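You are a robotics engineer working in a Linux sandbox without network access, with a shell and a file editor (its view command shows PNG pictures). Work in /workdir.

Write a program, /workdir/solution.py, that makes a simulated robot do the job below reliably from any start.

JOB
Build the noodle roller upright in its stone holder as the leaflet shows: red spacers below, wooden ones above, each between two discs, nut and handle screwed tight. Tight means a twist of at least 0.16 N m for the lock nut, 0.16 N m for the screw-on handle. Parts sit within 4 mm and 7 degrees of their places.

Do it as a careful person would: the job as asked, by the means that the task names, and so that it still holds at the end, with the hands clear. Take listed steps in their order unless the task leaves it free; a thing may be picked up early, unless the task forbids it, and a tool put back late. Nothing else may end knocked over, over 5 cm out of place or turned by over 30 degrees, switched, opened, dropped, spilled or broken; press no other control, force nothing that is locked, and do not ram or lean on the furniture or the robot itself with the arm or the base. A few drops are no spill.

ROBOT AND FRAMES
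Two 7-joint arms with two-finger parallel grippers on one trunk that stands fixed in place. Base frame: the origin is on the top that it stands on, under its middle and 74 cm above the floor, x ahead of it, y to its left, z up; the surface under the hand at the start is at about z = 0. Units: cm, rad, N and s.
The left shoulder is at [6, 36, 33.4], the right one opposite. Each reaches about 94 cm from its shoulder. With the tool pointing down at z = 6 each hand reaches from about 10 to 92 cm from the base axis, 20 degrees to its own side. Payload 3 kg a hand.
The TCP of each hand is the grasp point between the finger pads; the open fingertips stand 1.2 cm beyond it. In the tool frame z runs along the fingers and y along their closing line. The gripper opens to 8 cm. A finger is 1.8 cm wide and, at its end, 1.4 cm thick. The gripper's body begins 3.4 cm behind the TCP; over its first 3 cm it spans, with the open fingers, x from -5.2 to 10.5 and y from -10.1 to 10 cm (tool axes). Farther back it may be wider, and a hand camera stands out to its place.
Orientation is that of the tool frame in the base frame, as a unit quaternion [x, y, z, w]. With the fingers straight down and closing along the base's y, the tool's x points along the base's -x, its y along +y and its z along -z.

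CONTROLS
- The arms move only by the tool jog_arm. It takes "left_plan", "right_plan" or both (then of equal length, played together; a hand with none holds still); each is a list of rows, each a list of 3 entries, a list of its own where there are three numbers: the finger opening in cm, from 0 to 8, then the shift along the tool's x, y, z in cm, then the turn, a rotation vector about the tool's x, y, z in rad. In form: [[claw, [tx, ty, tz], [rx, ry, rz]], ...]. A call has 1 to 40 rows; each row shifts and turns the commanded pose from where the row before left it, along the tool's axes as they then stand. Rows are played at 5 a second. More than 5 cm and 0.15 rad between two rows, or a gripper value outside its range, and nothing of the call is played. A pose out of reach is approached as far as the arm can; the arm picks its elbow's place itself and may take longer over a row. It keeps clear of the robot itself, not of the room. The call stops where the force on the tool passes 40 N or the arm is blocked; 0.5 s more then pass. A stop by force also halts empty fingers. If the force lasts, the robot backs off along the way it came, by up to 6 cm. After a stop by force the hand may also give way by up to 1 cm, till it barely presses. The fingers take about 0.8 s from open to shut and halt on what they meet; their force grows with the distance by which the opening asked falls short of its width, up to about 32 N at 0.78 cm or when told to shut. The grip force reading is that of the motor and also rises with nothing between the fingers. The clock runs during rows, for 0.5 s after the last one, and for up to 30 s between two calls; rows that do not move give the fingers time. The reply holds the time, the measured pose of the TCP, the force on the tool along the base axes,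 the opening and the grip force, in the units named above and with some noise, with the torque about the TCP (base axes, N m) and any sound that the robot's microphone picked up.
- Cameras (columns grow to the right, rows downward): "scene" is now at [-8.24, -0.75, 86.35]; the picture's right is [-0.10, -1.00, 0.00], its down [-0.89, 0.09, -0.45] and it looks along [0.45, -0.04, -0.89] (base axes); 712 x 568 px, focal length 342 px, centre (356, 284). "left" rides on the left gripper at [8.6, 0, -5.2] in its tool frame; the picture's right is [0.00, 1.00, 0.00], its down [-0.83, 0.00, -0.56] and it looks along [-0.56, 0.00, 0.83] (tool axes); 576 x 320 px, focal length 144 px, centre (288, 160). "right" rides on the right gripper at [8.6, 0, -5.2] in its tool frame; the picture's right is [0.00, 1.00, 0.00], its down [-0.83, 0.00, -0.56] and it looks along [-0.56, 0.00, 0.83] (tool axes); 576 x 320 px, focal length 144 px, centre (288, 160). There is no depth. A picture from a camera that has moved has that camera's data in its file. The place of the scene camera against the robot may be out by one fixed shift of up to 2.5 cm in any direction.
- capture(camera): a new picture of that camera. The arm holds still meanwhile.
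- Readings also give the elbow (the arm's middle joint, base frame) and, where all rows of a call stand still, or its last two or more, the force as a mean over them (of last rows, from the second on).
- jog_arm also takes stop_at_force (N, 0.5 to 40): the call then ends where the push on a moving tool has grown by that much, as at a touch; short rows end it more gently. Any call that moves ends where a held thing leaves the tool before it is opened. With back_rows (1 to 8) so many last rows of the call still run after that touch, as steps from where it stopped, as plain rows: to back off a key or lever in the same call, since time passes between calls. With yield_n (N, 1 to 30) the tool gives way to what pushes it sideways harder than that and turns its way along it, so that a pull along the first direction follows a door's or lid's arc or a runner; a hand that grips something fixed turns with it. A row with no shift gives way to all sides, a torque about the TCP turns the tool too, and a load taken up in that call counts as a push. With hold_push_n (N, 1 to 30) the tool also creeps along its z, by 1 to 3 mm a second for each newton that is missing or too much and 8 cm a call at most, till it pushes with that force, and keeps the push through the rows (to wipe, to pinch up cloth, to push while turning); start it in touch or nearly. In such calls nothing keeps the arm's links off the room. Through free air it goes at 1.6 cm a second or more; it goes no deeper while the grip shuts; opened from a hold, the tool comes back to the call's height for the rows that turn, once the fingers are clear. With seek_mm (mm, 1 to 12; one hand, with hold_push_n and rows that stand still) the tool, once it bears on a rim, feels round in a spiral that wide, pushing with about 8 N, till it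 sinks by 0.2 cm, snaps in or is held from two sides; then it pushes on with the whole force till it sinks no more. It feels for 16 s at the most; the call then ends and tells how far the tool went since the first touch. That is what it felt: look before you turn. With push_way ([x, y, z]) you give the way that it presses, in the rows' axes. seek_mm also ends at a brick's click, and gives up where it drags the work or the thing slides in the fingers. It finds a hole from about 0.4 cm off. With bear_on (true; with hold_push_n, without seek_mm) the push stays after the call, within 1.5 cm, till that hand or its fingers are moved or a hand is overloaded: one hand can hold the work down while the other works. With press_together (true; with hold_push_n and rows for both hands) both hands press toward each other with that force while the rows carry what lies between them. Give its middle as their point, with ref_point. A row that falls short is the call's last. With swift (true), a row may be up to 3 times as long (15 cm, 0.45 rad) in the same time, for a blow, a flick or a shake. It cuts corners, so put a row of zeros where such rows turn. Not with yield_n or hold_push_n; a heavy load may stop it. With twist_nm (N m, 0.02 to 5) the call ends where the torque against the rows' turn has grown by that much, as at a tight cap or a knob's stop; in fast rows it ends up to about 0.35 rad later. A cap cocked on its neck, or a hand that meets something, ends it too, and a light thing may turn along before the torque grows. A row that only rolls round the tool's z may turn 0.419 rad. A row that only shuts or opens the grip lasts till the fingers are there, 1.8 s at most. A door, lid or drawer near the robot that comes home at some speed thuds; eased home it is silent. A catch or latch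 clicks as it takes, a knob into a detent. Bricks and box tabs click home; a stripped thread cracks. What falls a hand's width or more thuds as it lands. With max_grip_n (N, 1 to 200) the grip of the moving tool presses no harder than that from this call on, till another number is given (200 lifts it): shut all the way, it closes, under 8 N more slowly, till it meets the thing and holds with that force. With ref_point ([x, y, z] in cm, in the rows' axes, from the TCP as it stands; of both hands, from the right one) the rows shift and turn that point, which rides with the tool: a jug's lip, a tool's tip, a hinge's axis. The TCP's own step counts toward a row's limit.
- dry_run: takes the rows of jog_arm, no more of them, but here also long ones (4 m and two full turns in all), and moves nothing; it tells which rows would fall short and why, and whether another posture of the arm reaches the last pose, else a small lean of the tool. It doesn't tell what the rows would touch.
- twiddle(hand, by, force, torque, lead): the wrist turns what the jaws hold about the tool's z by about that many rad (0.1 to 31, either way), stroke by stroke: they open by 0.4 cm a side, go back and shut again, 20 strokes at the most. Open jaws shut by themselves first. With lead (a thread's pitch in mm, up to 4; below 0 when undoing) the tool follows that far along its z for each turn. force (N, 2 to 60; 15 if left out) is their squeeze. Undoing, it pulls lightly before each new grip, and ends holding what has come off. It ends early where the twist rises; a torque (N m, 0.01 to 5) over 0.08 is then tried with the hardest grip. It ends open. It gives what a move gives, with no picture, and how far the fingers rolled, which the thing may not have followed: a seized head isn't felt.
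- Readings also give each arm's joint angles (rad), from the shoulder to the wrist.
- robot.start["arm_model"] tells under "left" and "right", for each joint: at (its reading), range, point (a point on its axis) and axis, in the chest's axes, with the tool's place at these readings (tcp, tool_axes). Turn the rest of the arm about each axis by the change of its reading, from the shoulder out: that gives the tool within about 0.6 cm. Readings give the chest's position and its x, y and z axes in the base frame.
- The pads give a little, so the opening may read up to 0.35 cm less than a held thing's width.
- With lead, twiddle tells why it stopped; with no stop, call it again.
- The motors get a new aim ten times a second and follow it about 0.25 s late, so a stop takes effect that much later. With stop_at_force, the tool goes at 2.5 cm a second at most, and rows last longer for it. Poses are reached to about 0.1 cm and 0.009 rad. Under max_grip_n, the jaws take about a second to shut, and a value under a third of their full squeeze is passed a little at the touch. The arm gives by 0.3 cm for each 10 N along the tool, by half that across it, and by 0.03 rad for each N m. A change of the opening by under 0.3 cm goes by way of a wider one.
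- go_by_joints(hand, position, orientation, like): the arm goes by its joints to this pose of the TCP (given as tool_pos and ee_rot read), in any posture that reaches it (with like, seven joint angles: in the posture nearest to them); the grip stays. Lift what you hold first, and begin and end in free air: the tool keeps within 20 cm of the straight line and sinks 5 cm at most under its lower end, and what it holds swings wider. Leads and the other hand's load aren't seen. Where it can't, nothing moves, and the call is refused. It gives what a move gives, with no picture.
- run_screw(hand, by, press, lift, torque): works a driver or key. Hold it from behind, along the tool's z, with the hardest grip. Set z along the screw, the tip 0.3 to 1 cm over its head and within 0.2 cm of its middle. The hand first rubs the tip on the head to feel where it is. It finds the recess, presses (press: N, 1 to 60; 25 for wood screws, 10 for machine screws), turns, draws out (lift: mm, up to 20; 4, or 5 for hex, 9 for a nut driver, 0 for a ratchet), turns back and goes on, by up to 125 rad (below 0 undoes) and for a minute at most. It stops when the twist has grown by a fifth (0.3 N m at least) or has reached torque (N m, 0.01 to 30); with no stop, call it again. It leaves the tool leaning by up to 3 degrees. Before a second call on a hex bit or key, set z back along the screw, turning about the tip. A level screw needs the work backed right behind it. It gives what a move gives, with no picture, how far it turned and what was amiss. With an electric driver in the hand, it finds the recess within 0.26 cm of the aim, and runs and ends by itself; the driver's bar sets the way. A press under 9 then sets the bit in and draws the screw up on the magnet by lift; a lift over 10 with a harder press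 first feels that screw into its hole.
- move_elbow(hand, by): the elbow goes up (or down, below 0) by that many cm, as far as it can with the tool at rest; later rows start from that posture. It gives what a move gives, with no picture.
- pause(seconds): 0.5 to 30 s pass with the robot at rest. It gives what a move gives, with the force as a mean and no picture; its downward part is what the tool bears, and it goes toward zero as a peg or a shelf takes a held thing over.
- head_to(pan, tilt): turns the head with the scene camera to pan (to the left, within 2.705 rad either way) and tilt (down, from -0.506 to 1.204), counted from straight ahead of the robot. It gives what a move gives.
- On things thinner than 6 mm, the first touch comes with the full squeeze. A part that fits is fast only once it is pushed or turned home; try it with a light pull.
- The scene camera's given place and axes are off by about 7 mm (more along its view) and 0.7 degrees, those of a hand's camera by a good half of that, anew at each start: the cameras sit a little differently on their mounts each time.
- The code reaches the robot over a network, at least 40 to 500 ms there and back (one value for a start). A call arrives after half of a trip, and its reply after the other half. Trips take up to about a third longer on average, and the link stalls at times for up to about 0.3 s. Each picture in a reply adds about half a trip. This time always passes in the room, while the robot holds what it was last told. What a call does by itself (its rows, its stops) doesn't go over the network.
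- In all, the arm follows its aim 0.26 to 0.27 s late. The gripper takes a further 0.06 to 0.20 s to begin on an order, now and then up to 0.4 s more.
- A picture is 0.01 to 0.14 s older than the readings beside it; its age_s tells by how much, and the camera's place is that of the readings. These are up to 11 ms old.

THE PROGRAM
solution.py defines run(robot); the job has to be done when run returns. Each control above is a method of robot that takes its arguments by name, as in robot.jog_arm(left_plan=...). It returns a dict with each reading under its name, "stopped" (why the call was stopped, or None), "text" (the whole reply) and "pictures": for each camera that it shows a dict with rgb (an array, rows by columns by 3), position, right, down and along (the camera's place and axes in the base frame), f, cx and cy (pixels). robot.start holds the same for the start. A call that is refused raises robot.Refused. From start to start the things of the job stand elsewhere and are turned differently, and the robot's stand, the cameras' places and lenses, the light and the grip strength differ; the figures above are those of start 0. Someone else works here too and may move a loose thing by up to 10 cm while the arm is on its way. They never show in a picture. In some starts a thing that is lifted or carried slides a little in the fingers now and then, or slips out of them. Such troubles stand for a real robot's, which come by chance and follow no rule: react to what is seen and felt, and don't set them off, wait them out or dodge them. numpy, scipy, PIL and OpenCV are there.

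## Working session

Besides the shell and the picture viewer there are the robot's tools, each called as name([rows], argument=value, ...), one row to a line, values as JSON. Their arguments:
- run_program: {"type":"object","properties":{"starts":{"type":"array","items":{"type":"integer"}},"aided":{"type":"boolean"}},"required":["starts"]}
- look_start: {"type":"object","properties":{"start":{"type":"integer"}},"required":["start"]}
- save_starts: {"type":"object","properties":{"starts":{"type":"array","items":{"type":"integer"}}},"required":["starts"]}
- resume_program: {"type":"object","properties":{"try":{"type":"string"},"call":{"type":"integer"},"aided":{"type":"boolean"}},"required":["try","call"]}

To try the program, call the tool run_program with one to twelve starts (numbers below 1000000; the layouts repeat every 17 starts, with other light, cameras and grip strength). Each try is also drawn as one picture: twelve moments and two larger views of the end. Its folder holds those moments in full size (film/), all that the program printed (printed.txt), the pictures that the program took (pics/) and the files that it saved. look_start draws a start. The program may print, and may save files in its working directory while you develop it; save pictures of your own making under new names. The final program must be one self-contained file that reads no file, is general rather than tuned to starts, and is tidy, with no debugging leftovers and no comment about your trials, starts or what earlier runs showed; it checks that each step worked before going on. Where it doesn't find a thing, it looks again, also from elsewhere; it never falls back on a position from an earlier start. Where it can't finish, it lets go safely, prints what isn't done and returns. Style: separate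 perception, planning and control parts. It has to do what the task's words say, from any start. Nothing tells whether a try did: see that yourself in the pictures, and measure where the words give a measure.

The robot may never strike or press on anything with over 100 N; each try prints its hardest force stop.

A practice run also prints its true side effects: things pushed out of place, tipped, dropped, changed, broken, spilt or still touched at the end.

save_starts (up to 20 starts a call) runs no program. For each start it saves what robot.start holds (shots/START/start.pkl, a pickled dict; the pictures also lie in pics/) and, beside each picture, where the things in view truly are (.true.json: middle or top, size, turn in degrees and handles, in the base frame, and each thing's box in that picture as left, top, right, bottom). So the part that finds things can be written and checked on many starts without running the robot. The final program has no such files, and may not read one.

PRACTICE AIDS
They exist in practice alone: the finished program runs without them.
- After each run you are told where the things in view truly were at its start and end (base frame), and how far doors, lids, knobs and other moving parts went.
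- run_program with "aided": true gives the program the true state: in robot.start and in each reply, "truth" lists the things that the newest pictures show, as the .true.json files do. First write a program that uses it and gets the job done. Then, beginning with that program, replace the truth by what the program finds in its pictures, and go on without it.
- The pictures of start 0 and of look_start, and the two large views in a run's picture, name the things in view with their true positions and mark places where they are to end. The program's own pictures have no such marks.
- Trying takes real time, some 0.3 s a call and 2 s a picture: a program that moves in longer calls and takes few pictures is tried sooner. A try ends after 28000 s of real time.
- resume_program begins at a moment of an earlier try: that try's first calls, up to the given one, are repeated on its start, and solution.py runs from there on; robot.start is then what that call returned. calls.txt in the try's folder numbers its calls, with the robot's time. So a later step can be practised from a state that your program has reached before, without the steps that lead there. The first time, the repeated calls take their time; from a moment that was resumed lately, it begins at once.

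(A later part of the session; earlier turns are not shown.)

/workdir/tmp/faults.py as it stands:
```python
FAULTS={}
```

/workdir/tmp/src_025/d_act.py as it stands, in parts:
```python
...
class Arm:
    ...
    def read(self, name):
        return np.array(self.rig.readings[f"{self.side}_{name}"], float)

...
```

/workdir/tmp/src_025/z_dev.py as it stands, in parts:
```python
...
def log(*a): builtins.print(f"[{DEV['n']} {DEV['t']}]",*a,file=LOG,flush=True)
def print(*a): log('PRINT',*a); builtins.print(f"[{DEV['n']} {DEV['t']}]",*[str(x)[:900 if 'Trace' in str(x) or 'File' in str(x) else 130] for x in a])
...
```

run_program(starts=[100,101,102,103,104,105,106,107,108,109,110,111], aided=false)

```text
start 100: the program ran to its end; ended at 1240 s after 688 calls; force stops 0; side effects: none; picture: runs/027_start100/film.png
truly, at the start (base frame, cm): roller spindle middle [15.5, 9.6, 1.0], turned 136.0 degrees; fluted disc middle [27.5, -25.1, 2.2], turned -78.0 degrees; short spacer middle [20.1, -7.2, 0.6], turned -84.0 degrees; fluted disc middle [29.2, -33.1, 2.2], turned -78.0 degrees; short spacer middle [34.1, 15.7, 0.6], turned 131.0 degrees; fluted disc middle [31.0, -41.1, 2.2], turned -78.0 degrees; short spacer middle [44.5, 11.8, 0.6], turned -98.0 degrees; fluted disc middle [32.7, -49.1, 2.2], turned -78.0 degrees; long spacer middle [34.8, 10.3, 1.3], turned -87.0 degrees; fluted disc middle [36.2, -27.4, 2.2], turned -78.0 degrees; long spacer middle [42.4, 0.4, 1.3], turned -76.0 degrees; fluted disc middle [37.9, -35.4, 2.2], turned -78.0 degrees; long spacer middle [28.3, 10.8, 1.3], turned -77.0 degrees; fluted disc middle [39.6, -43.4, 2.2], turned -78.0 degrees; lock nut middle [29.1, 26.7, 0.6], turned -113.0 degrees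; screw-on handle middle [38.5, 23.2, 4.0], turned -82.0 degrees
truly, at the end (base frame, cm): roller spindle middle [36.6, -8.5, 14.2], turned -93.0 degrees; fluted disc middle [36.6, -8.6, 24.2], turned -162.0 degrees; fluted disc middle [36.5, -8.6, 21.1], turned 178.0 degrees; fluted disc middle [36.6, -8.6, 11.1], turned -159.0 degrees; fluted disc middle [36.6, -8.6, 13.0], turned -128.0 degrees; long spacer middle [36.6, -8.6, 16.4], turned -109.0 degrees; fluted disc middle [36.5, -8.6, 18.0], turned 103.0 degrees; long spacer middle [36.6, -8.5, 22.7], turned -113.0 degrees; fluted disc middle [36.6, -8.6, 14.8], turned -38.0 degrees; long spacer middle [36.6, -8.5, 19.5], turned -86.0 degrees; fluted disc middle [36.6, -8.6, 9.3], turned -46.0 degrees; lock nut middle [36.6, -8.5, 25.3], turned -88.0 degrees; screw-on handle middle [36.6, -8.5, 29.9], turned -156.0 degrees; peg board middle [34.0, -36.3, 1.2], turned -78.0 degrees
[688 1240.2] The roller stands in its holder, with the nut and the handle tight.

start 101: the program ran to its end; ended at 1342 s after 772 calls; force stops 0; side effects: none; picture: runs/027_start101/film.png
truly, at the start (base frame, cm): roller spindle middle [17.9, 17.7, 1.0], turned 137.0 degrees; fluted disc middle [19.1, -14.1, 2.2], turned -75.0 degrees; short spacer middle [31.8, 14.7, 0.6], turned -3.0 degrees; fluted disc middle [21.3, -22.0, 2.2], turned -75.0 degrees; short spacer middle [34.5, 29.6, 0.6], turned 0.0 degrees; fluted disc middle [23.4, -29.9, 2.2], turned -75.0 degrees; short spacer middle [39.7, 22.1, 0.6], turned -84.0 degrees; fluted disc middle [25.5, -37.9, 2.2], turned -75.0 degrees; long spacer middle [45.9, 11.1, 1.3], turned -96.0 degrees; fluted disc middle [27.9, -16.0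, 2.2], turned -75.0 degrees; long spacer middle [40.7, 15.8, 1.3], turned -114.0 degrees; fluted disc middle [30.0, -23.9, 2.2], turned -75.0 degrees; long spacer middle [34.0, 22.9, 1.3], turned -70.0 degrees; fluted disc middle [32.2, -31.8, 2.2], turned -75.0 degrees; lock nut middle [27.9, 37.0, 0.6], turned -76.0 degrees; screw-on handle middle [42.7, 38.8, 4.0], turned 15.0 degrees
truly, at the end (base frame, cm): roller spindle middle [36.6, 1.5, 14.2], turned -77.0 degrees; fluted disc middle [36.6, 1.5, 13.0], turned 148.0 degrees; fluted disc middle [36.6, 1.4, 24.2], turned 148.0 degrees; fluted disc middle [36.6, 1.5, 18.0], turned -77.0 degrees; fluted disc middle [36.6, 1.4, 21.1], turned -47.0 degrees; long spacer middle [36.5, 1.4, 19.5], turned -63.0 degrees; fluted disc middle [36.6, 1.5, 14.8], turned 163.0 degrees; long spacer middle [36.6, 1.5, 16.4], turned -92.0 degrees; fluted disc middle [36.6, 1.5, 11.1], turned 147.0 degrees; long spacer middle [36.6, 1.4, 22.7], turned 124.0 degrees; fluted disc middle [36.6, 1.5, 9.3], turned 157.0 degrees; lock nut middle [36.6, 1.5, 25.3], turned 27.0 degrees; screw-on handle middle [36.6, 1.5, 29.9], turned -31.0 degrees; peg board middle [26.2, -24.9, 1.2], turned -75.0 degrees; leaflet middle [60.4, 6.9, 13.3], turned -93.0 degrees
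[229 439.1] Setback in part 6 of the stack (red spacer): the fingers do not hold the red spacer by its width
[772 1341.8] The roller stands in its holder, with the nut and the handle tight.

start 102: the program ran to its end; ended at 1471 s after 776 calls; force stops 0; side effects: none; picture: runs/027_start102/film.png
truly, at the start (base frame, cm): roller spindle middle [20.4, 18.0, 1.0], turned 147.0 degrees; fluted disc middle [27.0, -20.9, 2.2], turned -100.0 degrees; short spacer middle [32.3, 6.1, 0.6], turned 79.0 degrees; fluted disc middle [25.7, -29.0, 2.2], turned -100.0 degrees; short spacer middle [32.7, 18.7, 0.6], turned -86.0 degrees; fluted disc middle [24.3, -37.1, 2.2], turned -100.0 degrees; short spacer middle [42.6, 7.5, 0.6], turned -32.0 degrees; fluted disc middle [22.9, -45.2, 2.2], turned -100.0 degrees; long spacer middle [32.7, 12.5, 1.3], turned 170.0 degrees; fluted disc middle [34.2, -26.3, 2.2], turned -100.0 degrees; long spacer middle [26.7, 0.9, 1.3], turned -89.0 degrees; fluted disc middle [32.8, -34.4, 2.2], turned -100.0 degrees; long spacer middle [47.7, 20.0, 1.3], turned -71.0 degrees; fluted disc middle [31.5, -42.5, 2.2], turned -100.0 degrees; lock nut middle [38.0, 26.3, 0.6], turned -79.0 degrees; screw-on handle middle [43.8, 26.9, 4.0], turned -82.0 degrees
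truly, at the end (base frame, cm): roller spindle middle [36.5, -8.5, 14.2], turned -136.0 degrees; fluted disc middle [36.5, -8.5, 14.8], turned 121.0 degrees; fluted disc middle [36.4, -8.5, 24.2], turned 13.0 degrees; fluted disc middle [36.5, -8.5, 21.1], turned 138.0 degrees; fluted disc middle [36.5, -8.5, 18.0], turned -116.0 degrees; long spacer middle [36.4, -8.5, 22.7], turned 178.0 degrees; fluted disc middle [36.5, -8.5, 13.0], turned 35.0 degrees; long spacer middle [36.4, -8.6, 19.5], turned -82.0 degrees; fluted disc middle [36.4, -8.5, 11.1], turned 122.0 degrees; long spacer middle [36.5, -8.5, 16.4], turned -84.0 degrees; fluted disc middle [36.4, -8.5, 9.3], turned 117.0 degrees; lock nut middle [36.5, -8.5, 25.3], turned -130.0 degrees; screw-on handle middle [36.5, -8.5, 29.9], turned -110.0 degrees; peg board middle [28.9, -33.7, 1.2], turned -100.0 degrees
[151 313.3] Setback in part 3 of the stack (disc): the disc has slipped from the fingers
[776 1470.8] The roller stands in its holder, with the nut and the handle tight.

start 103: the program ran to its end; ended at 1376 s after 713 calls; force stops 0; side effects: none; picture: runs/027_start103/film.png
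truly, at the start (base frame, cm): roller spindle middle [22.9, 20.6, 1.0], turned 173.0 degrees; fluted disc middle [23.6, -19.6, 2.2], turned -85.0 degrees; short spacer middle [20.8, 3.1, 0.6], turned -64.0 degrees; fluted disc middle [24.3, -27.8, 2.2], turned -85.0 degrees; short spacer middle [31.6, 20.9, 0.6], turned -83.0 degrees; fluted disc middle [25.0, -36.0, 2.2], turned -85.0 degrees; short spacer middle [34.7, 15.2, 0.6], turned -95.0 degrees; fluted disc middle [25.7, -44.1, 2.2], turned -85.0 degrees; long spacer middle [29.2, 16.1, 1.3], turned 167.0 degrees; fluted disc middle [31.9, -23.0, 2.2], turned -85.0 degrees; long spacer middle [38.0, 9.8, 1.3], turned -108.0 degrees; fluted disc middle [32.6, -31.2, 2.2], turned -85.0 degrees; long spacer middle [37.6, 22.1, 1.3], turned -77.0 degrees; fluted disc middle [33.3, -39.4, 2.2], turned -85.0 degrees; lock nut middle [37.0, 28.4, 0.6], turned -62.0 degrees; screw-on handle middle [48.0, 31.1, 4.0], turned -92.0 degrees
truly, at the end (base frame, cm): roller spindle middle [36.4, -3.5, 14.2], turned -144.0 degrees; fluted disc middle [36.4, -3.4, 18.0], turned 140.0 degrees; fluted disc middle [36.5, -3.5, 21.1], turned -177.0 degrees; fluted disc middle [36.5, -3.4, 24.2], turned 111.0 degrees; fluted disc middle [36.5, -3.5, 14.8], turned -180.0 degrees; long spacer middle [36.5, -3.4, 22.7], turned -43.0 degrees; fluted disc middle [36.5, -3.5, 13.0], turned 35.0 degrees; long spacer middle [36.4, -3.4, 16.4], turned -107.0 degrees; fluted disc middle [36.5, -3.5, 11.1], turned 79.0 degrees; long spacer middle [36.4, -3.5, 19.5], turned -62.0 degrees; fluted disc middle [36.5, -3.5, 9.3], turned 48.0 degrees; lock nut middle [36.4, -3.5, 25.3], turned -152.0 degrees; screw-on handle middle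 [36.4, -3.5, 29.9], turned -149.0 degrees; peg board middle [28.6, -31.5, 1.2], turned -85.0 degrees; leaflet middle [59.6, 4.4, 13.3], turned -81.0 degrees
[713 1376.1] The roller stands in its holder, with the nut and the handle tight.

start 104: the program ran to its end; ended at 1373 s after 764 calls; force stops 0; side effects: none; picture: runs/027_start104/film.png
truly, at the start (base frame, cm): roller spindle middle [14.7, 0.4, 1.0], turned 154.0 degrees; fluted disc middle [29.5, -29.3, 2.2], turned -98.0 degrees; short spacer middle [36.6, -7.3, 0.6], turned -112.0 degrees; fluted disc middle [28.4, -37.4, 2.2], turned -98.0 degrees; short spacer middle [29.5, 3.3, 0.6], turned -99.0 degrees; fluted disc middle [27.3, -45.5, 2.2], turned -98.0 degrees; short spacer middle [34.6, 1.4, 0.6], turned -88.0 degrees; fluted disc middle [26.2, -53.7, 2.2], turned -98.0 degrees; long spacer middle [22.9, -9.8, 1.3], turned -75.0 degrees; fluted disc middle [36.9, -34.4, 2.2], turned -98.0 degrees; long spacer middle [45.9, -4.7, 1.3], turned 142.0 degrees; fluted disc middle [35.8, -42.6, 2.2], turned -98.0 degrees; long spacer middle [45.6, 4.5, 1.3], turned -59.0 degrees; fluted disc middle [34.7, -50.7, 2.2], turned -98.0 degrees; lock nut middle [23.3, 14.2, 0.6], turned -97.0 degrees; screw-on handle middle [51.5, 15.8, 4.0], turned 49.0 degrees
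truly, at the end (base frame, cm): roller spindle middle [36.5, -18.6, 14.2], turned -105.0 degrees; fluted disc middle [36.5, -18.6, 21.1], turned -87.0 degrees; fluted disc middle [36.5, -18.6, 24.2], turned -69.0 degrees; fluted disc middle [36.5, -18.6, 18.0], turned 158.0 degrees; fluted disc middle [36.4, -18.6, 9.3], turned 106.0 degrees; long spacer middle [36.5, -18.5, 22.7], turned -67.0 degrees; fluted disc middle [36.5, -18.6, 14.8], turned 51.0 degrees; long spacer middle [36.6, -18.5, 19.5], turned 178.0 degrees; fluted disc middle [36.5, -18.6, 13.0], turned -159.0 degrees; long spacer middle [36.5, -18.6, 16.4], turned -91.0 degrees; fluted disc middle [36.4, -18.6, 11.1], turned -93.0 degrees; lock nut middle [36.5, -18.6, 25.3], turned 73.0 degrees; screw-on handle middle [36.5, -18.6, 29.9], turned -12.0 degrees; peg board middle [31.8, -42.0, 1.2], turned -98.0 degrees; leaflet middle [63.4, -26.1, 13.3], turned -88.0 degrees; stone holder middle [36.5, -18.5, 2.5], turned -90.0 degrees
[470 873.2] Setback in part 12 of the stack (wooden spacer): the wooden spacer or a part beside it is no longer where it was
[764 1372.6] The roller stands in its holder, with the nut and the handle tight.

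start 105: the program ran to its end; ended at 1379 s after 688 calls; force stops 0; side effects: none; picture: runs/027_start105/film.png
truly, at the start (base frame, cm): roller spindle middle [18.1, 7.0, 1.0], turned -160.0 degrees; fluted disc middle [25.3, -21.0, 2.2], turned -88.0 degrees; short spacer middle [36.7, 0.4, 0.6], turned -87.0 degrees; fluted disc middle [25.5, -29.2, 2.2], turned -88.0 degrees; short spacer middle [34.5, 18.0, 0.6], turned -70.0 degrees; fluted disc middle [25.7, -37.4, 2.2], turned -88.0 degrees; short spacer middle [32.0, 4.0, 0.6], turned -91.0 degrees; fluted disc middle [26.0, -45.6, 2.2], turned -88.0 degrees; long spacer middle [29.8, 9.5, 1.3], turned -102.0 degrees; fluted disc middle [33.4, -24.9, 2.2], turned -88.0 degrees; long spacer middle [39.6, 6.4, 1.3], turned -83.0 degrees; fluted disc middle [33.6, -33.1, 2.2], turned -88.0 degrees; long spacer middle [40.3, 20.2, 1.3], turned -98.0 degrees; fluted disc middle [33.8, -41.3, 2.2], turned -88.0 degrees; lock nut middle [26.3, 22.4, 0.6], turned -119.0 degrees; screw-on handle middle [45.0, 20.7, 4.0], turned 170.0 degrees
truly, at the end (base frame, cm): roller spindle middle [36.6, -8.5, 14.2], turned -116.0 degrees; fluted disc middle [36.6, -8.5, 14.8], turned -70.0 degrees; fluted disc middle [36.6, -8.5, 24.2], turned -130.0 degrees; fluted disc middle [36.6, -8.5, 21.1], turned -110.0 degrees; fluted disc middle [36.6, -8.5, 18.0], turned -84.0 degrees; long spacer middle [36.6, -8.5, 19.5], turned -102.0 degrees; fluted disc middle [36.6, -8.5, 13.0], turned 58.0 degrees; long spacer middle [36.6, -8.4, 16.4], turned -130.0 degrees; fluted disc middle [36.6, -8.5, 11.1], turned 77.0 degrees; long spacer middle [36.6, -8.5, 22.7], turned 165.0 degrees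; fluted disc middle [36.6, -8.5, 9.3], turned 77.0 degrees; lock nut middle [36.6, -8.5, 25.3], turned 23.0 degrees; screw-on handle middle [36.6, -8.5, 29.9], turned 135.0 degrees; peg board middle [29.6, -33.2, 1.2], turned -88.0 degrees; leaflet middle [59.6, -16.5, 13.3], turned -88.0 degrees
[688 1378.4] The roller stands in its holder, with the nut and the handle tight.

start 106: the program ran to its end; ended at 1358 s after 702 calls; force stops 0; side effects: none; picture: runs/027_start106/film.png
truly, at the start (base frame, cm): roller spindle middle [14.6, 6.0, 1.0], turned -167.0 degrees; fluted disc middle [25.5, -26.1, 2.2], turned -69.0 degrees; short spacer middle [31.3, 3.5, 0.6], turned -91.0 degrees; fluted disc middle [28.6, -33.7, 2.2], turned -69.0 degrees; short spacer middle [30.6, 14.6, 0.6], turned -114.0 degrees; fluted disc middle [31.6, -41.4, 2.2], turned -69.0 degrees; short spacer middle [44.6, 13.0, 0.6], turned -145.0 degrees; fluted disc middle [34.6, -49.0, 2.2], turned -69.0 degrees; long spacer middle [26.5, 1.3, 1.3], turned -94.0 degrees; fluted disc middle [34.5, -27.0, 2.2], turned -69.0 degrees; long spacer middle [39.8, 4.3, 1.3], turned -9.0 degrees; fluted disc middle [37.5, -34.6, 2.2], turned -69.0 degrees; long spacer middle [38.1, 17.2, 1.3], turned -67.0 degrees; fluted disc middle [40.5, -42.3, 2.2], turned -69.0 degrees; lock nut middle [35.9, 24.3, 0.6], turned -113.0 degrees; screw-on handle middle [46.1, 23.9, 4.0], turned -120.0 degrees
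truly, at the end (base frame, cm): roller spindle middle [36.6, -8.5, 14.2], turned -114.0 degrees; fluted disc middle [36.6, -8.4, 24.2], turned 163.0 degrees; fluted disc middle [36.6, -8.5, 21.1], turned 120.0 degrees; fluted disc middle [36.6, -8.5, 11.1], turned 113.0 degrees; fluted disc middle [36.6, -8.5, 14.8], turned -154.0 degrees; long spacer middle [36.6, -8.5, 19.5], turned -113.0 degrees; fluted disc middle [36.6, -8.5, 18.0], turned 170.0 degrees; long spacer middle [36.6, -8.5, 16.4], turned 49.0 degrees; fluted disc middle [36.6, -8.5, 13.0], turned -90.0 degrees; long spacer middle [36.6, -8.4, 22.7], turned -89.0 degrees; fluted disc middle [36.6, -8.6, 9.3], turned -50.0 degrees; lock nut middle [36.6, -8.5, 25.3], turned 150.0 degrees; screw-on handle middle [36.6, -8.5, 29.9], turned -135.0 degrees; peg board middle [33.8, -36.1, 1.2], turned -69.0 degrees
[702 1357.6] The roller stands in its holder, with the nut and the handle tight.

start 107: the program ran to its end; ended at 1341 s after 751 calls; force stops 0; side effects: none; picture: runs/027_start107/film.png
truly, at the start (base frame, cm): roller spindle middle [17.1, 11.2, 1.0], turned 138.0 degrees; fluted disc middle [20.0, -21.4, 2.2], turned -91.0 degrees; short spacer middle [27.5, -4.8, 0.6], turned -123.0 degrees; fluted disc middle [19.9, -29.6, 2.2], turned -91.0 degrees; short spacer middle [35.9, 6.1, 0.6], turned 61.0 degrees; fluted disc middle [19.7, -37.8, 2.2], turned -91.0 degrees; short spacer middle [36.5, 13.5, 0.6], turned -85.0 degrees; long spacer middle [31.8, 14.4, 1.3], turned 177.0 degrees; fluted disc middle [27.9, -25.6, 2.2], turned -91.0 degrees; long spacer middle [43.0, 4.3, 1.3], turned -89.0 degrees; fluted disc middle [27.8, -33.8, 2.2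], turned -91.0 degrees; long spacer middle [46.4, 12.8, 1.3], turned -101.0 degrees; fluted disc middle [27.6, -42.0, 2.2], turned -91.0 degrees; lock nut middle [26.7, 27.2, 0.6], turned -119.0 degrees; screw-on handle middle [39.8, 27.8, 4.0], turned -89.0 degrees; leaflet middle [56.5, -13.5, 13.3], turned -92.0 degrees
truly, at the end (base frame, cm): roller spindle middle [36.5, -8.5, 14.2], turned -105.0 degrees; fluted disc middle [36.6, -8.6, 14.8], turned 141.0 degrees; fluted disc middle [36.6, -8.6, 21.1], turned -135.0 degrees; fluted disc middle [36.6, -8.5, 24.2], turned -87.0 degrees; fluted disc middle [36.5, -8.6, 18.0], turned -102.0 degrees; long spacer middle [36.5, -8.6, 22.7], turned 177.0 degrees; fluted disc middle [36.6, -8.6, 9.3], turned -58.0 degrees; long spacer middle [36.5, -8.5, 16.4], turned 93.0 degrees; fluted disc middle [36.6, -8.6, 13.0], turned -100.0 degrees; long spacer middle [36.5, -8.6, 19.5], turned 109.0 degrees; fluted disc middle [36.6, -8.5, 11.1], turned -103.0 degrees; lock nut middle [36.5, -8.5, 25.3], turned 170.0 degrees; screw-on handle middle [36.5, -8.5, 29.9], turned -87.0 degrees; peg board middle [23.8, -33.8, 1.2], turned -91.0 degrees; leaflet middle [56.5, -13.5, 13.3], turned -92.0 degrees
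[751 1341.3] The roller stands in its holder, with the nut and the handle tight.

start 108: the program ran to its end; ended at 1403 s after 713 calls; force stops 0; side effects: none; picture: runs/027_start108/film.png
truly, at the start (base frame, cm): roller spindle middle [24.0, 19.5, 1.0], turned 171.0 degrees; fluted disc middle [29.3, -23.3, 2.2], turned -73.0 degrees; short spacer middle [26.7, 2.4, 0.6], turned -116.0 degrees; fluted disc middle [31.8, -31.1, 2.2], turned -73.0 degrees; short spacer middle [33.8, 18.7, 0.6], turned -97.0 degrees; fluted disc middle [34.2, -39.0, 2.2], turned -73.0 degrees; short spacer middle [40.1, 5.8, 0.6], turned -117.0 degrees; fluted disc middle [36.6, -46.8, 2.2], turned -73.0 degrees; long spacer middle [33.8, 12.3, 1.3], turned -67.0 degrees; fluted disc middle [38.2, -24.8, 2.2], turned -73.0 degrees; long spacer middle [47.3, 2.0, 1.3], turned -76.0 degrees; fluted disc middle [40.6, -32.7, 2.2], turned -73.0 degrees; long spacer middle [46.1, 13.9, 1.3], turned 48.0 degrees; fluted disc middle [43.1, -40.5, 2.2], turned -73.0 degrees; lock nut middle [40.9, 26.1, 0.6], turned -65.0 degrees; screw-on handle middle [43.3, 20.2, 4.0], turned -120.0 degrees
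truly, at the end (base frame, cm): roller spindle middle [36.5, -8.5, 14.2], turned -84.0 degrees; fluted disc middle [36.5, -8.6, 24.2], turned 176.0 degrees; fluted disc middle [36.5, -8.6, 14.8], turned 115.0 degrees; fluted disc middle [36.5, -8.6, 21.1], turned -170.0 degrees; fluted disc middle [36.5, -8.6, 18.0], turned -50.0 degrees; long spacer middle [36.5, -8.6, 22.7], turned -71.0 degrees; fluted disc middle [36.5, -8.5, 13.0], turned -61.0 degrees; long spacer middle [36.5, -8.5, 16.4], turned -130.0 degrees; fluted disc middle [36.5, -8.6, 11.1], turned -76.0 degrees; long spacer middle [36.5, -8.5, 19.5], turned -50.0 degrees; fluted disc middle [36.5, -8.6, 9.3], turned -155.0 degrees; lock nut middle [36.5, -8.5, 25.3], turned -7.0 degrees; screw-on handle middle [36.5, -8.5, 29.9], turned -138.0 degrees; peg board middle [36.8, -33.9, 1.2], turned -73.0 degrees; leaflet middle [64.1, -17.5, 13.3], turned -91.0 degrees
[463 925.5] Setback in screwing the lock nut tight: the lock nut has slipped from the fingers
[713 1403.3] The roller stands in its holder, with the nut and the handle tight.

start 109: the program ran to its end; ended at 1408 s after 752 calls; force stops 0; side effects: none; picture: runs/027_start109/film.png
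truly, at the start (base frame, cm): roller spindle middle [12.4, 4.1, 1.0], turned 161.0 degrees; fluted disc middle [28.5, -32.3, 2.2], turned -111.0 degrees; short spacer middle [38.4, -9.1, 0.6], turned -81.0 degrees; fluted disc middle [25.5, -39.9, 2.2], turned -111.0 degrees; short spacer middle [38.6, 10.8, 0.6], turned -86.0 degrees; short spacer middle [30.7, 5.5, 0.6], turned 76.0 degrees; long spacer middle [23.9, -0.6, 1.3], turned -107.0 degrees; fluted disc middle [34.5, -38.9, 2.2], turned -111.0 degrees; long spacer middle [42.0, -4.3, 1.3], turned -81.0 degrees; fluted disc middle [31.6, -46.6, 2.2], turned -111.0 degrees; long spacer middle [35.9, 1.2, 1.3], turned -91.0 degrees; fluted disc middle [28.6, -54.3, 2.2], turned -111.0 degrees; lock nut middle [30.0, 17.5, 0.6], turned -93.0 degrees; screw-on handle middle [42.7, 16.0, 4.0], turned -59.0 degrees; leaflet middle [58.4, -15.9, 13.3], turned -81.0 degrees; stone holder middle [36.5, -18.5, 2.5], turned -90.0 degrees
truly, at the end (base frame, cm): roller spindle middle [36.4, -18.5, 14.2], turned -116.0 degrees; fluted disc middle [36.4, -18.5, 24.2], turned -16.0 degrees; fluted disc middle [36.4, -18.5, 21.1], turned -165.0 degrees; fluted disc middle [36.4, -18.5, 18.0], turned -130.0 degrees; fluted disc middle [36.4, -18.5, 14.8], turned -147.0 degrees; long spacer middle [36.4, -18.5, 19.5], turned -44.0 degrees; fluted disc middle [36.4, -18.5, 13.0], turned -16.0 degrees; long spacer middle [36.4, -18.5, 22.7], turned -90.0 degrees; fluted disc middle [36.4, -18.5, 9.3], turned 106.0 degrees; long spacer middle [36.4, -18.4, 16.4], turned -147.0 degrees; fluted disc middle [36.4, -18.5, 11.1], turned -164.0 degrees; lock nut middle [36.4, -18.5, 25.3], turned 51.0 degrees; screw-on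 handle middle [36.4, -18.5, 29.9], turned 43.0 degrees; peg board middle [27.8, -45.2, 1.2], turned -111.0 degrees; stone holder middle [36.5, -18.5, 2.5], turned -90.0 degrees; leaflet middle [58.4, -15.9, 13.3], turned -81.0 degrees
[278 548.6] Setback in part 6 of the stack (red spacer): the red spacer or a part beside it is no longer where it was
[752 1407.9] The roller stands in its holder, with the nut and the handle tight.

start 110: the program ran to its end; ended at 1458 s after 678 calls; force stops 0; side effects: none; picture: runs/027_start110/film.png
truly, at the start (base frame, cm): roller spindle middle [26.3, 22.4, 1.0], turned 167.0 degrees; fluted disc middle [28.4, -24.6, 2.2], turned -79.0 degrees; short spacer middle [39.7, 2.7, 0.6], turned -77.0 degrees; fluted disc middle [29.9, -32.7, 2.2], turned -79.0 degrees; short spacer middle [33.1, 10.5, 0.6], turned 43.0 degrees; fluted disc middle [31.4, -40.8, 2.2], turned -79.0 degrees; short spacer middle [47.2, 1.0, 0.6], turned -77.0 degrees; fluted disc middle [33.0, -48.8, 2.2], turned -79.0 degrees; long spacer middle [27.3, -1.3, 1.3], turned -111.0 degrees; fluted disc middle [37.0, -27.2, 2.2], turned -79.0 degrees; long spacer middle [45.8, 7.0, 1.3], turned -119.0 degrees; fluted disc middle [38.6, -35.3, 2.2], turned -79.0 degrees; long spacer middle [46.2, 13.9, 1.3], turned 160.0 degrees; fluted disc middle [40.1, -43.3, 2.2], turned -79.0 degrees; lock nut middle [21.4, 24.4, 0.6], turned -91.0 degrees; screw-on handle middle [41.8, 28.6, 4.0], turned -85.0 degrees
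truly, at the end (base frame, cm): roller spindle middle [36.5, -8.5, 14.2], turned -116.0 degrees; fluted disc middle [36.6, -8.5, 24.2], turned 148.0 degrees; fluted disc middle [36.5, -8.5, 21.1], turned 83.0 degrees; fluted disc middle [36.6, -8.5, 11.1], turned -172.0 degrees; fluted disc middle [36.6, -8.5, 18.0], turned -149.0 degrees; long spacer middle [36.6, -8.5, 22.7], turned 179.0 degrees; fluted disc middle [36.5, -8.6, 14.8], turned -116.0 degrees; long spacer middle [36.6, -8.5, 19.5], turned -85.0 degrees; fluted disc middle [36.5, -8.6, 13.0], turned -15.0 degrees; long spacer middle [36.5, -8.4, 16.4], turned 140.0 degrees; fluted disc middle [36.5, -8.5, 9.3], turned -40.0 degrees; lock nut middle [36.5, -8.5, 25.3], turned -88.0 degrees; screw-on handle middle [36.5, -8.5, 29.9], turned -142.0 degrees; peg board middle [34.6, -36.0, 1.2], turned -79.0 degrees
[678 1457.6] The roller stands in its holder, with the nut and the handle tight.

start 111: the program ran to its end; ended at 1460 s after 704 calls; force stops 0; side effects: none; picture: runs/027_start111/film.png
truly, at the start (base frame, cm): roller spindle middle [16.9, 19.9, 1.0], turned 158.0 degrees; fluted disc middle [32.5, -23.7, 2.2], turned -98.0 degrees; short spacer middle [27.3, 0.4, 0.6], turned -92.0 degrees; fluted disc middle [31.3, -31.8, 2.2], turned -98.0 degrees; short spacer middle [41.3, 6.1, 0.6], turned -99.0 degrees; fluted disc middle [30.1, -39.9, 2.2], turned -98.0 degrees; short spacer middle [32.2, 10.8, 0.6], turned -85.0 degrees; fluted disc middle [28.9, -48.0, 2.2], turned -98.0 degrees; long spacer middle [21.2, 1.0, 1.3], turned -88.0 degrees; fluted disc middle [39.8, -28.9, 2.2], turned -98.0 degrees; long spacer middle [32.9, 5.1, 1.3],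 turned 171.0 degrees; fluted disc middle [38.6, -37.1, 2.2], turned -98.0 degrees; long spacer middle [40.6, 12.7, 1.3], turned -110.0 degrees; fluted disc middle [37.4, -45.2, 2.2], turned -98.0 degrees; lock nut middle [29.3, 28.8, 0.6], turned -90.0 degrees; screw-on handle middle [36.5, 27.2, 4.0], turned -100.0 degrees
truly, at the end (base frame, cm): roller spindle middle [31.5, -8.5, 14.2], turned -88.0 degrees; fluted disc middle [31.4, -8.5, 24.2], turned 160.0 degrees; fluted disc middle [31.5, -8.5, 18.0], turned 78.0 degrees; fluted disc middle [31.5, -8.6, 21.1], turned 107.0 degrees; fluted disc middle [31.5, -8.6, 11.1], turned 137.0 degrees; long spacer middle [31.4, -8.5, 16.4], turned 173.0 degrees; fluted disc middle [31.4, -8.6, 9.3], turned -104.0 degrees; long spacer middle [31.4, -8.5, 22.7], turned 160.0 degrees; fluted disc middle [31.5, -8.6, 13.0], turned -49.0 degrees; long spacer middle [31.4, -8.5, 19.5], turned -7.0 degrees; fluted disc middle [31.5, -8.5, 14.8], turned -58.0 degrees; lock nut middle [31.5, -8.5, 25.3], turned 98.0 degrees; screw-on handle middle [31.5, -8.5, 29.9], turned -92.0 degrees; peg board middle [34.7, -36.5, 1.2], turned -98.0 degrees
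[281 617.2] Setback in part 8 of the stack (wooden spacer): the wooden spacer or a part beside it is no longer where it was
[704 1460.3] The roller stands in its holder, with the nut and the handle tight.
```

```bash
cd /workdir; ls runs | tail -13; ls runs/027_start100 runs/027_start100/film; cat tmp/slips.py; python3 tmp/slips.py 027 | head -30; tail -3 solution.py
```

```text
026_start2
027_start100
027_start101
027_start102
027_start103
027_start104
027_start105
027_start106
027_start107
027_start108
027_start109
027_start110
027_start111
runs/027_start100:
calls.txt
film
film.png
layout.pkl
log.txt
looks.pkl
pics
printed.txt
solution.py
state0.pkl
state102.pkl
state130.pkl
state161.pkl
state191.pkl
state221.pkl
state249.pkl
state275.pkl
state305.pkl
state32.pkl
state347.pkl
state375.pkl
state407.pkl
state430.pkl
state454.pkl
state577.pkl
state677.pkl
state75.pkl

runs/027_start100/film:
00_0s.png
01_41s.png
02_91s.png
03_149s.png
04_211s.png
05_299s.png
06_417s.png
07_584s.png
08_759s.png
09_938s.png
10_1098s.png
11_1240s.png
import re,glob,sys
for f in sorted(glob.glob('/workdir/runs/0[12][0-9]_start*/log.txt')):
    if f<'/workdir/runs/'+sys.argv[1]: continue
    L=[l.rstrip() for l in open(f) if re.match(r'\[\d',l)]; N=lambda p:int(re.match(r'\[(\d+)',p)[1])
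    for k,l in enumerate(L):
        if 'held thing left' in l and 'PRINT' not in l:
            if any('FAULT' in p for p in L[max(0,k-8):k]): continue
            near=[p for p in L[:k] if 'NEAR' in p]
            if not near: continue
            near=near[-1]; n0=N(near); n=N(l)
            grip=[p for p in L[:k] if n0<N(p)<=n0+5 and 'jog 2 ' in p and float((re.search(r' g (\S+)',p) or [0,0])[1])>10]
            g=grip[0] if grip else ''
            m=re.search(r'\] +(\w \w+).*?(\[.*?\])',l); t=re.search(r'true\[.*?\]',near); q=re.search(r' q (\[.*?\]) g (\S+)',g)
            print(f[14:25],n,'+',n-n0,re.search(r'NEAR (\w+)',near)[1],t and t[0],'|',m and ' '.join(m.groups()),'|',q and ' '.join(' '.join(q.groups()).split()))
027_start10 333 + 22 disc None | r jog [36.5, -8.45, 23.1] | [ 0.51 0.48 -0.38 2.44 -2.51 -0.3 -3.58] 25.5
027_start10 151 + 4 disc None | r jog [32.93, -34.34, 9.35] | [-0.16 0.39 0.46 2.68 2.13 -0.2 -0.04] 34.0
027_start10 407 + 34 disc None | r jog [36.57, -8.73, 23.16] | [-0.46 0.39 -0.35 2.77 -2.34 -0.23 -0.55] 33.9
027_start10 481 + 28 disc None | r jog [36.43, -8.34, 22.97] | [-0.02 0.37 0.32 2.81 2.31 -0.2 0.59] 34.0
027_start10 290 + 31 disc None | r jog [36.65, -3.28, 24.42] | [-0.31 0.41 -0.4 2.73 -2.27 -0.28 -0.51] 29.0
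027_start10 418 + 19 disc None | r jog [36.05, -3.26, 22.9] | [ 0.25 0.41 0.45 2.74 2.34 -0.27 0.69] 29.1
027_start10 145 + 15 disc None | r jog [36.44, -8.48, 22.98] | [ 0.22 0.3 -0.04 2.82 0.32 0.03 -1.19] 31.6
027_start10 205 + 16 disc None | r jog [36.53, -8.48, 22.96] | [ 0.6 0.3 -0.1 2.81 0.7 0.04 -1.24] 30.8
027_start10 463 + 5 lock None | l jog [40.87, 26.04, 8.44] | [ 0.29 0.34 -0.01 2.77 0.02 0.02 -3.4 ] 30.6
027_start10 479 + 18 disc None | r jog [36.38, -18.47, 23.18] | [-0.06 0.4 -0.48 2.79 -2.16 -0.27 -0.72] 27.0
027_start11 151 + 18 disc None | r jog [36.27, -8.38, 23.36] | [-0.04 0.38 -0.37 2.68 -2.27 -0.17 -2.29] 37.1
027_start11 215 + 17 disc None | r jog [36.36, -8.41, 22.95] | [ 0.32 0.29 -0.08 2.83 0.86 0.03 -2.19] 37.3
027_start11 398 + 21 disc None | r jog [36.5, -8.48, 23.12] | [ 0.17 0.35 -0.24 2.7 -2.46 -0.13 -3.35] 36.7
    except Exception: print(traceback.format_exc()[-900:]); pickle.dump(DEV['looks'],open('looks.pkl','wb'))
    log('REAL',round(time.time()-t),'cpu',round(time.process_time()),REAL)
STOP_AFTER=''; RESUME=''
```

View /workdir/runs/027_start108/film.png

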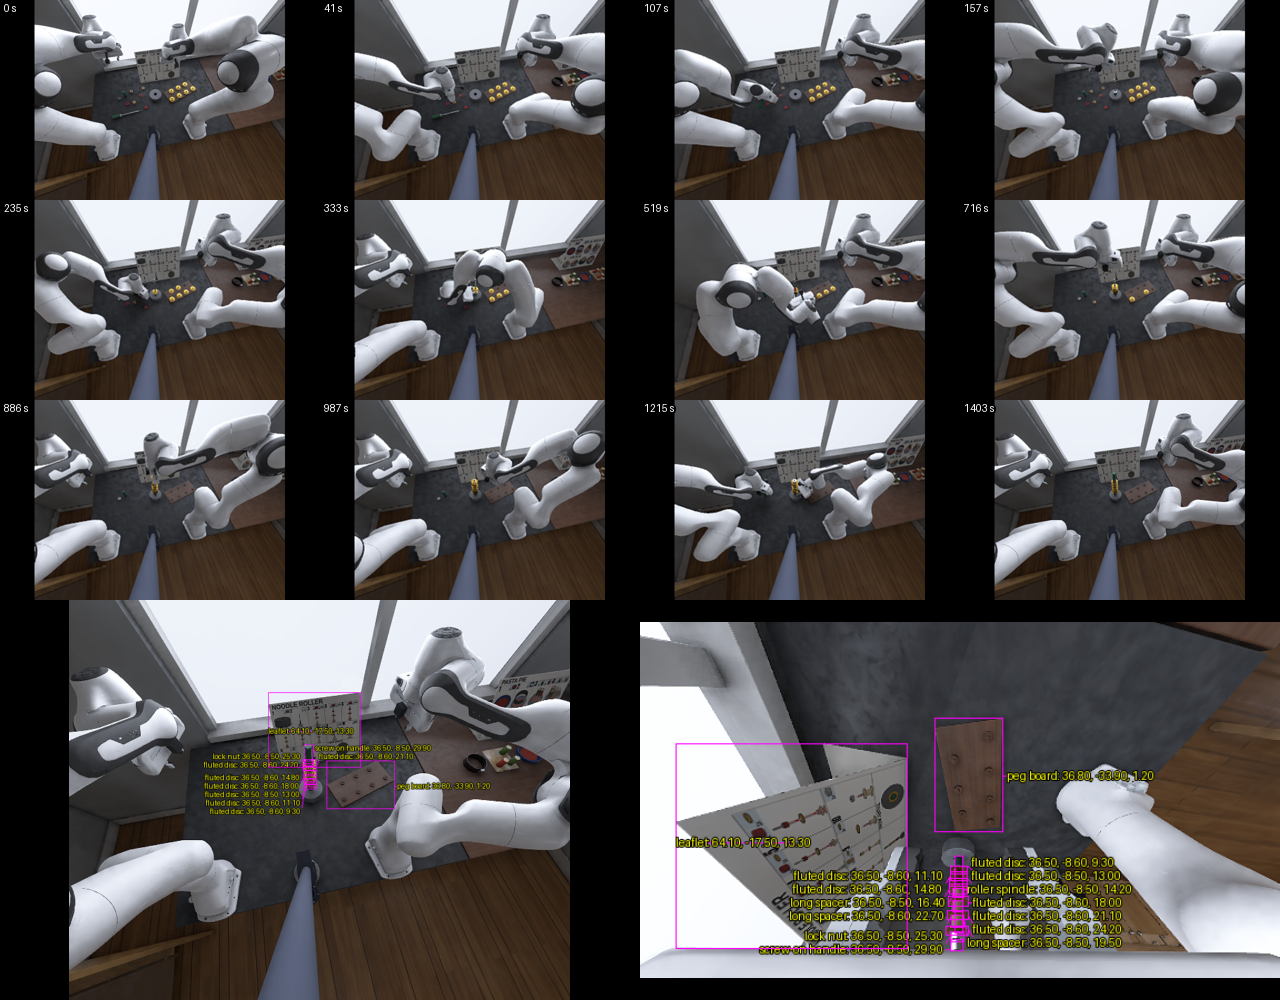

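```bash
cd /workdir; cat tmp/cl.py; grep -c "held thing left" runs/027_start1*/log.txt; grep -il thud runs/027_start1*/log.txt; for s in 100 106 110; do grep -n "held thing left\|thud" runs/027_start$s/log.txt | cut -c1-420; done
```

```text
import sys,re
run=sys.argv[1]; a=int(sys.argv[2]); b=int(sys.argv[3]); keep=sys.argv[4] if len(sys.argv)>4 else ''
for l in open(f'/workdir/runs/{run}/log.txt'):
    m=re.match(r'\[(\d+) ([\d.]+)\] (.*)',l)
    if not m or not a<=int(m[1])<=b: continue
    t=m[3]
    if t.startswith(('      ','LOOK')): continue
    t=re.sub(r"\{'stop_at_force': ([\d.]+)\}",r'sf',t); t=re.sub(r"\{'twist_nm': ([\d.]+)\}",r'tw',t)
    t=re.sub(r'\[["\']stopped in row (\d+) \(\w+ hand\): (the force on the tool changed|.{0,50}).*',lambda m:f'STOP{m[1]} '+('' if 'changed' in m[2] else m[2]),t)
    t=t.replace(', ',' ').replace('  ',' ')
    if 'T' not in keep: t=re.sub(r' T \[[^\]]*\]','',t)
    if 'q' not in keep: t=re.sub(r' q \[[^\]]*\] g \S+','',t)
    print(m[1],t.strip()[:170])
runs/027_start100/log.txt:1
runs/027_start101/log.txt:0
runs/027_start102/log.txt:3
runs/027_start103/log.txt:2
runs/027_start104/log.txt:0
runs/027_start105/log.txt:0
runs/027_start106/log.txt:0
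runs/027_start107/log.txt:0
runs/027_start108/log.txt:3
runs/027_start109/log.txt:1
runs/027_start110/log.txt:3
runs/027_start111/log.txt:0
runs/027_start103/log.txt
runs/027_start108/log.txt
runs/027_start110/log.txt
461:[333 632.3]   r jog 16 {'stop_at_force': 12.0} [36.5, -8.45, 23.1] F [0.1, -0.1, -4.2] T [0.07, -0.11, 0.03] w 4.01 q [ 1.34  0.04 -0.12  2.59 -1.32  1.46 -0.5 ] g 4.4 ['stopped in row 8 (right hand): the held thing left the tool; the commanded pose is now the measured one']
234:[151 345.2]   r jog 30 {'stop_at_force': 12.0} [36.27, -8.38, 23.36] F [0.4, 0.3, -0.5] T [0.0, 0.0, 0.01] w 3.97 q [ 1.41  0.16 -0.2   2.43 -1.08  1.59 -0.52] g 0.1 ['stopped in row 7 (right hand): the held thing left the tool; the commanded pose is now the measured one']
243:[160 363.6]   r jog 3  [36.29, -8.36, 23.6] F [0.1, -0.7, -0.7] T [0.0, 0.0, -0.02] w 6.75 q [ 1.4   0.15 -0.19  2.43 -1.08  1.59 -0.52] g 0.1 ['heard: thud']
313:[215 482.3]   r jog 26 {'stop_at_force': 12.0} [36.36, -8.41, 22.95] F [-0.4, 0.0, -3.7] T [0.01, -0.05, -0.01] w 4.26 q [ 1.09  0.17  0.13  2.42 -1.11  1.62 -0.48] g 2.2 ['stopped in row 8 (right hand): the held thing left the tool; the commanded pose is now the measured one']
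322:[224 501.9]   r jog 3  [36.36, -8.38, 22.45] F [0.3, 0.3, 0.8] T [-0.03, -0.03, -0.01] w 6.76 q [ 1.08  0.18  0.13  2.42 -1.11  1.62 -0.47] g 0.2 ['heard: thud']
541:[398 876.0]   r jog 10 {'stop_at_force': 12.0} [36.5, -8.48, 23.12] F [0.0, 0.2, -4.7] T [0.13, -0.06, 0.01] w 4.1 q [ 1.57  0.05 -0.35  2.59 -1.31  1.46 -0.5 ] g 5.5 ['stopped in row 8 (right hand): the held thing left the tool; the commanded pose is now the measured one']
```

```bash
cd /workdir; python3 - <<'E'
import re,glob,numpy as np
for f in sorted(glob.glob('runs/027_start*/log.txt')):
    L=open(f).read().split('\n'); out=[]; cur=[]; step=''
    for l in L:
        if 'STEP' in l: step=l.split('STEP')[1][:25]
        m=re.search(r'l jog 7 .*T \[(.*?)\]',l)
        if m and 'screwing' in step: cur.append(float(m[1].split(',')[2]))
        elif cur and re.match(r'\[\d',l): out.append((step.strip()[13:19],cur)); cur=[]
    print(f[9:17],out)
E
```

```text
start100 [('lock n', [0.21, 0.28, 0.29]), ('handle', [0.2, 0.25, 0.25, 0.23, 0.28, 0.4])]
start101 [('lock n', [0.13, 0.22, 0.3, 0.26, 0.26, 0.21, 0.4]), ('handle', [0.21, 0.09, 0.27, 0.25, 0.26, 0.38])]
start102 [('lock n', [0.17, 0.21, 0.22, 0.14, 0.27, 0.27, 0.24, 0.26, 0.29, 0.39]), ('handle', [0.22, 0.22, 0.23, 0.25, 0.32])]
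start103 [('lock n', [0.2, 0.17, 0.12, 0.24, 0.18, 0.26, 0.24, 0.29, 0.11, 0.11, 0.19, 0.11]), ('handle', [0.14, 0.13, 0.17, 0.19, 0.21, 0.28, 0.25, 0.25, 0.22, 0.17, 0.19, 0.25])]
start104 [('lock n', [0.25, 0.28, 0.31]), ('handle', [0.22, 0.22, 0.3, 0.24, 0.4])]
start105 [('lock n', [0.18, 0.26, 0.2, 0.22, 0.15, 0.3, 0.3]), ('handle', [0.16, 0.24, 0.18, 0.25, 0.27, 0.27, 0.43])]
start106 [('lock n', [0.17, 0.18, 0.26, 0.17, 0.18, 0.23, 0.33, 0.42]), ('handle', [0.19, 0.2, 0.18, 0.22, 0.28, 0.31])]
start107 [('lock n', [0.09, 0.09, 0.12, 0.17, 0.13, 0.16, 0.22, 0.21, 0.22, 0.3, 0.29]), ('handle', [0.2, 0.25, 0.17, 0.21, 0.23, 0.23, 0.13, 0.14, 0.26, 0.32])]
start108 [('lock n', [0.16, 0.24, 0.2, 0.27, 0.28, 0.28, 0.32]), ('handle', [0.17, 0.22, 0.26, 0.28, 0.26, 0.29, 0.36])]
start109 [('lock n', [0.06, 0.17, 0.13, 0.18, 0.26, 0.23, 0.18, 0.26, 0.31]), ('handle', [0.21, 0.2, 0.27, 0.25, 0.31, 0.3])]
start110 [('lock n', [0.26, 0.17, 0.25, 0.2, 0.28, 0.19, 0.33, 0.37]), ('handle', [0.17, 0.16, 0.23, 0.31, 0.26])]
start111 [('lock n', [0.2, 0.18, 0.2, 0.28, 0.25, 0.21, 0.28, 0.34]), ('handle', [0.23, 0.3, 0.3])]
```

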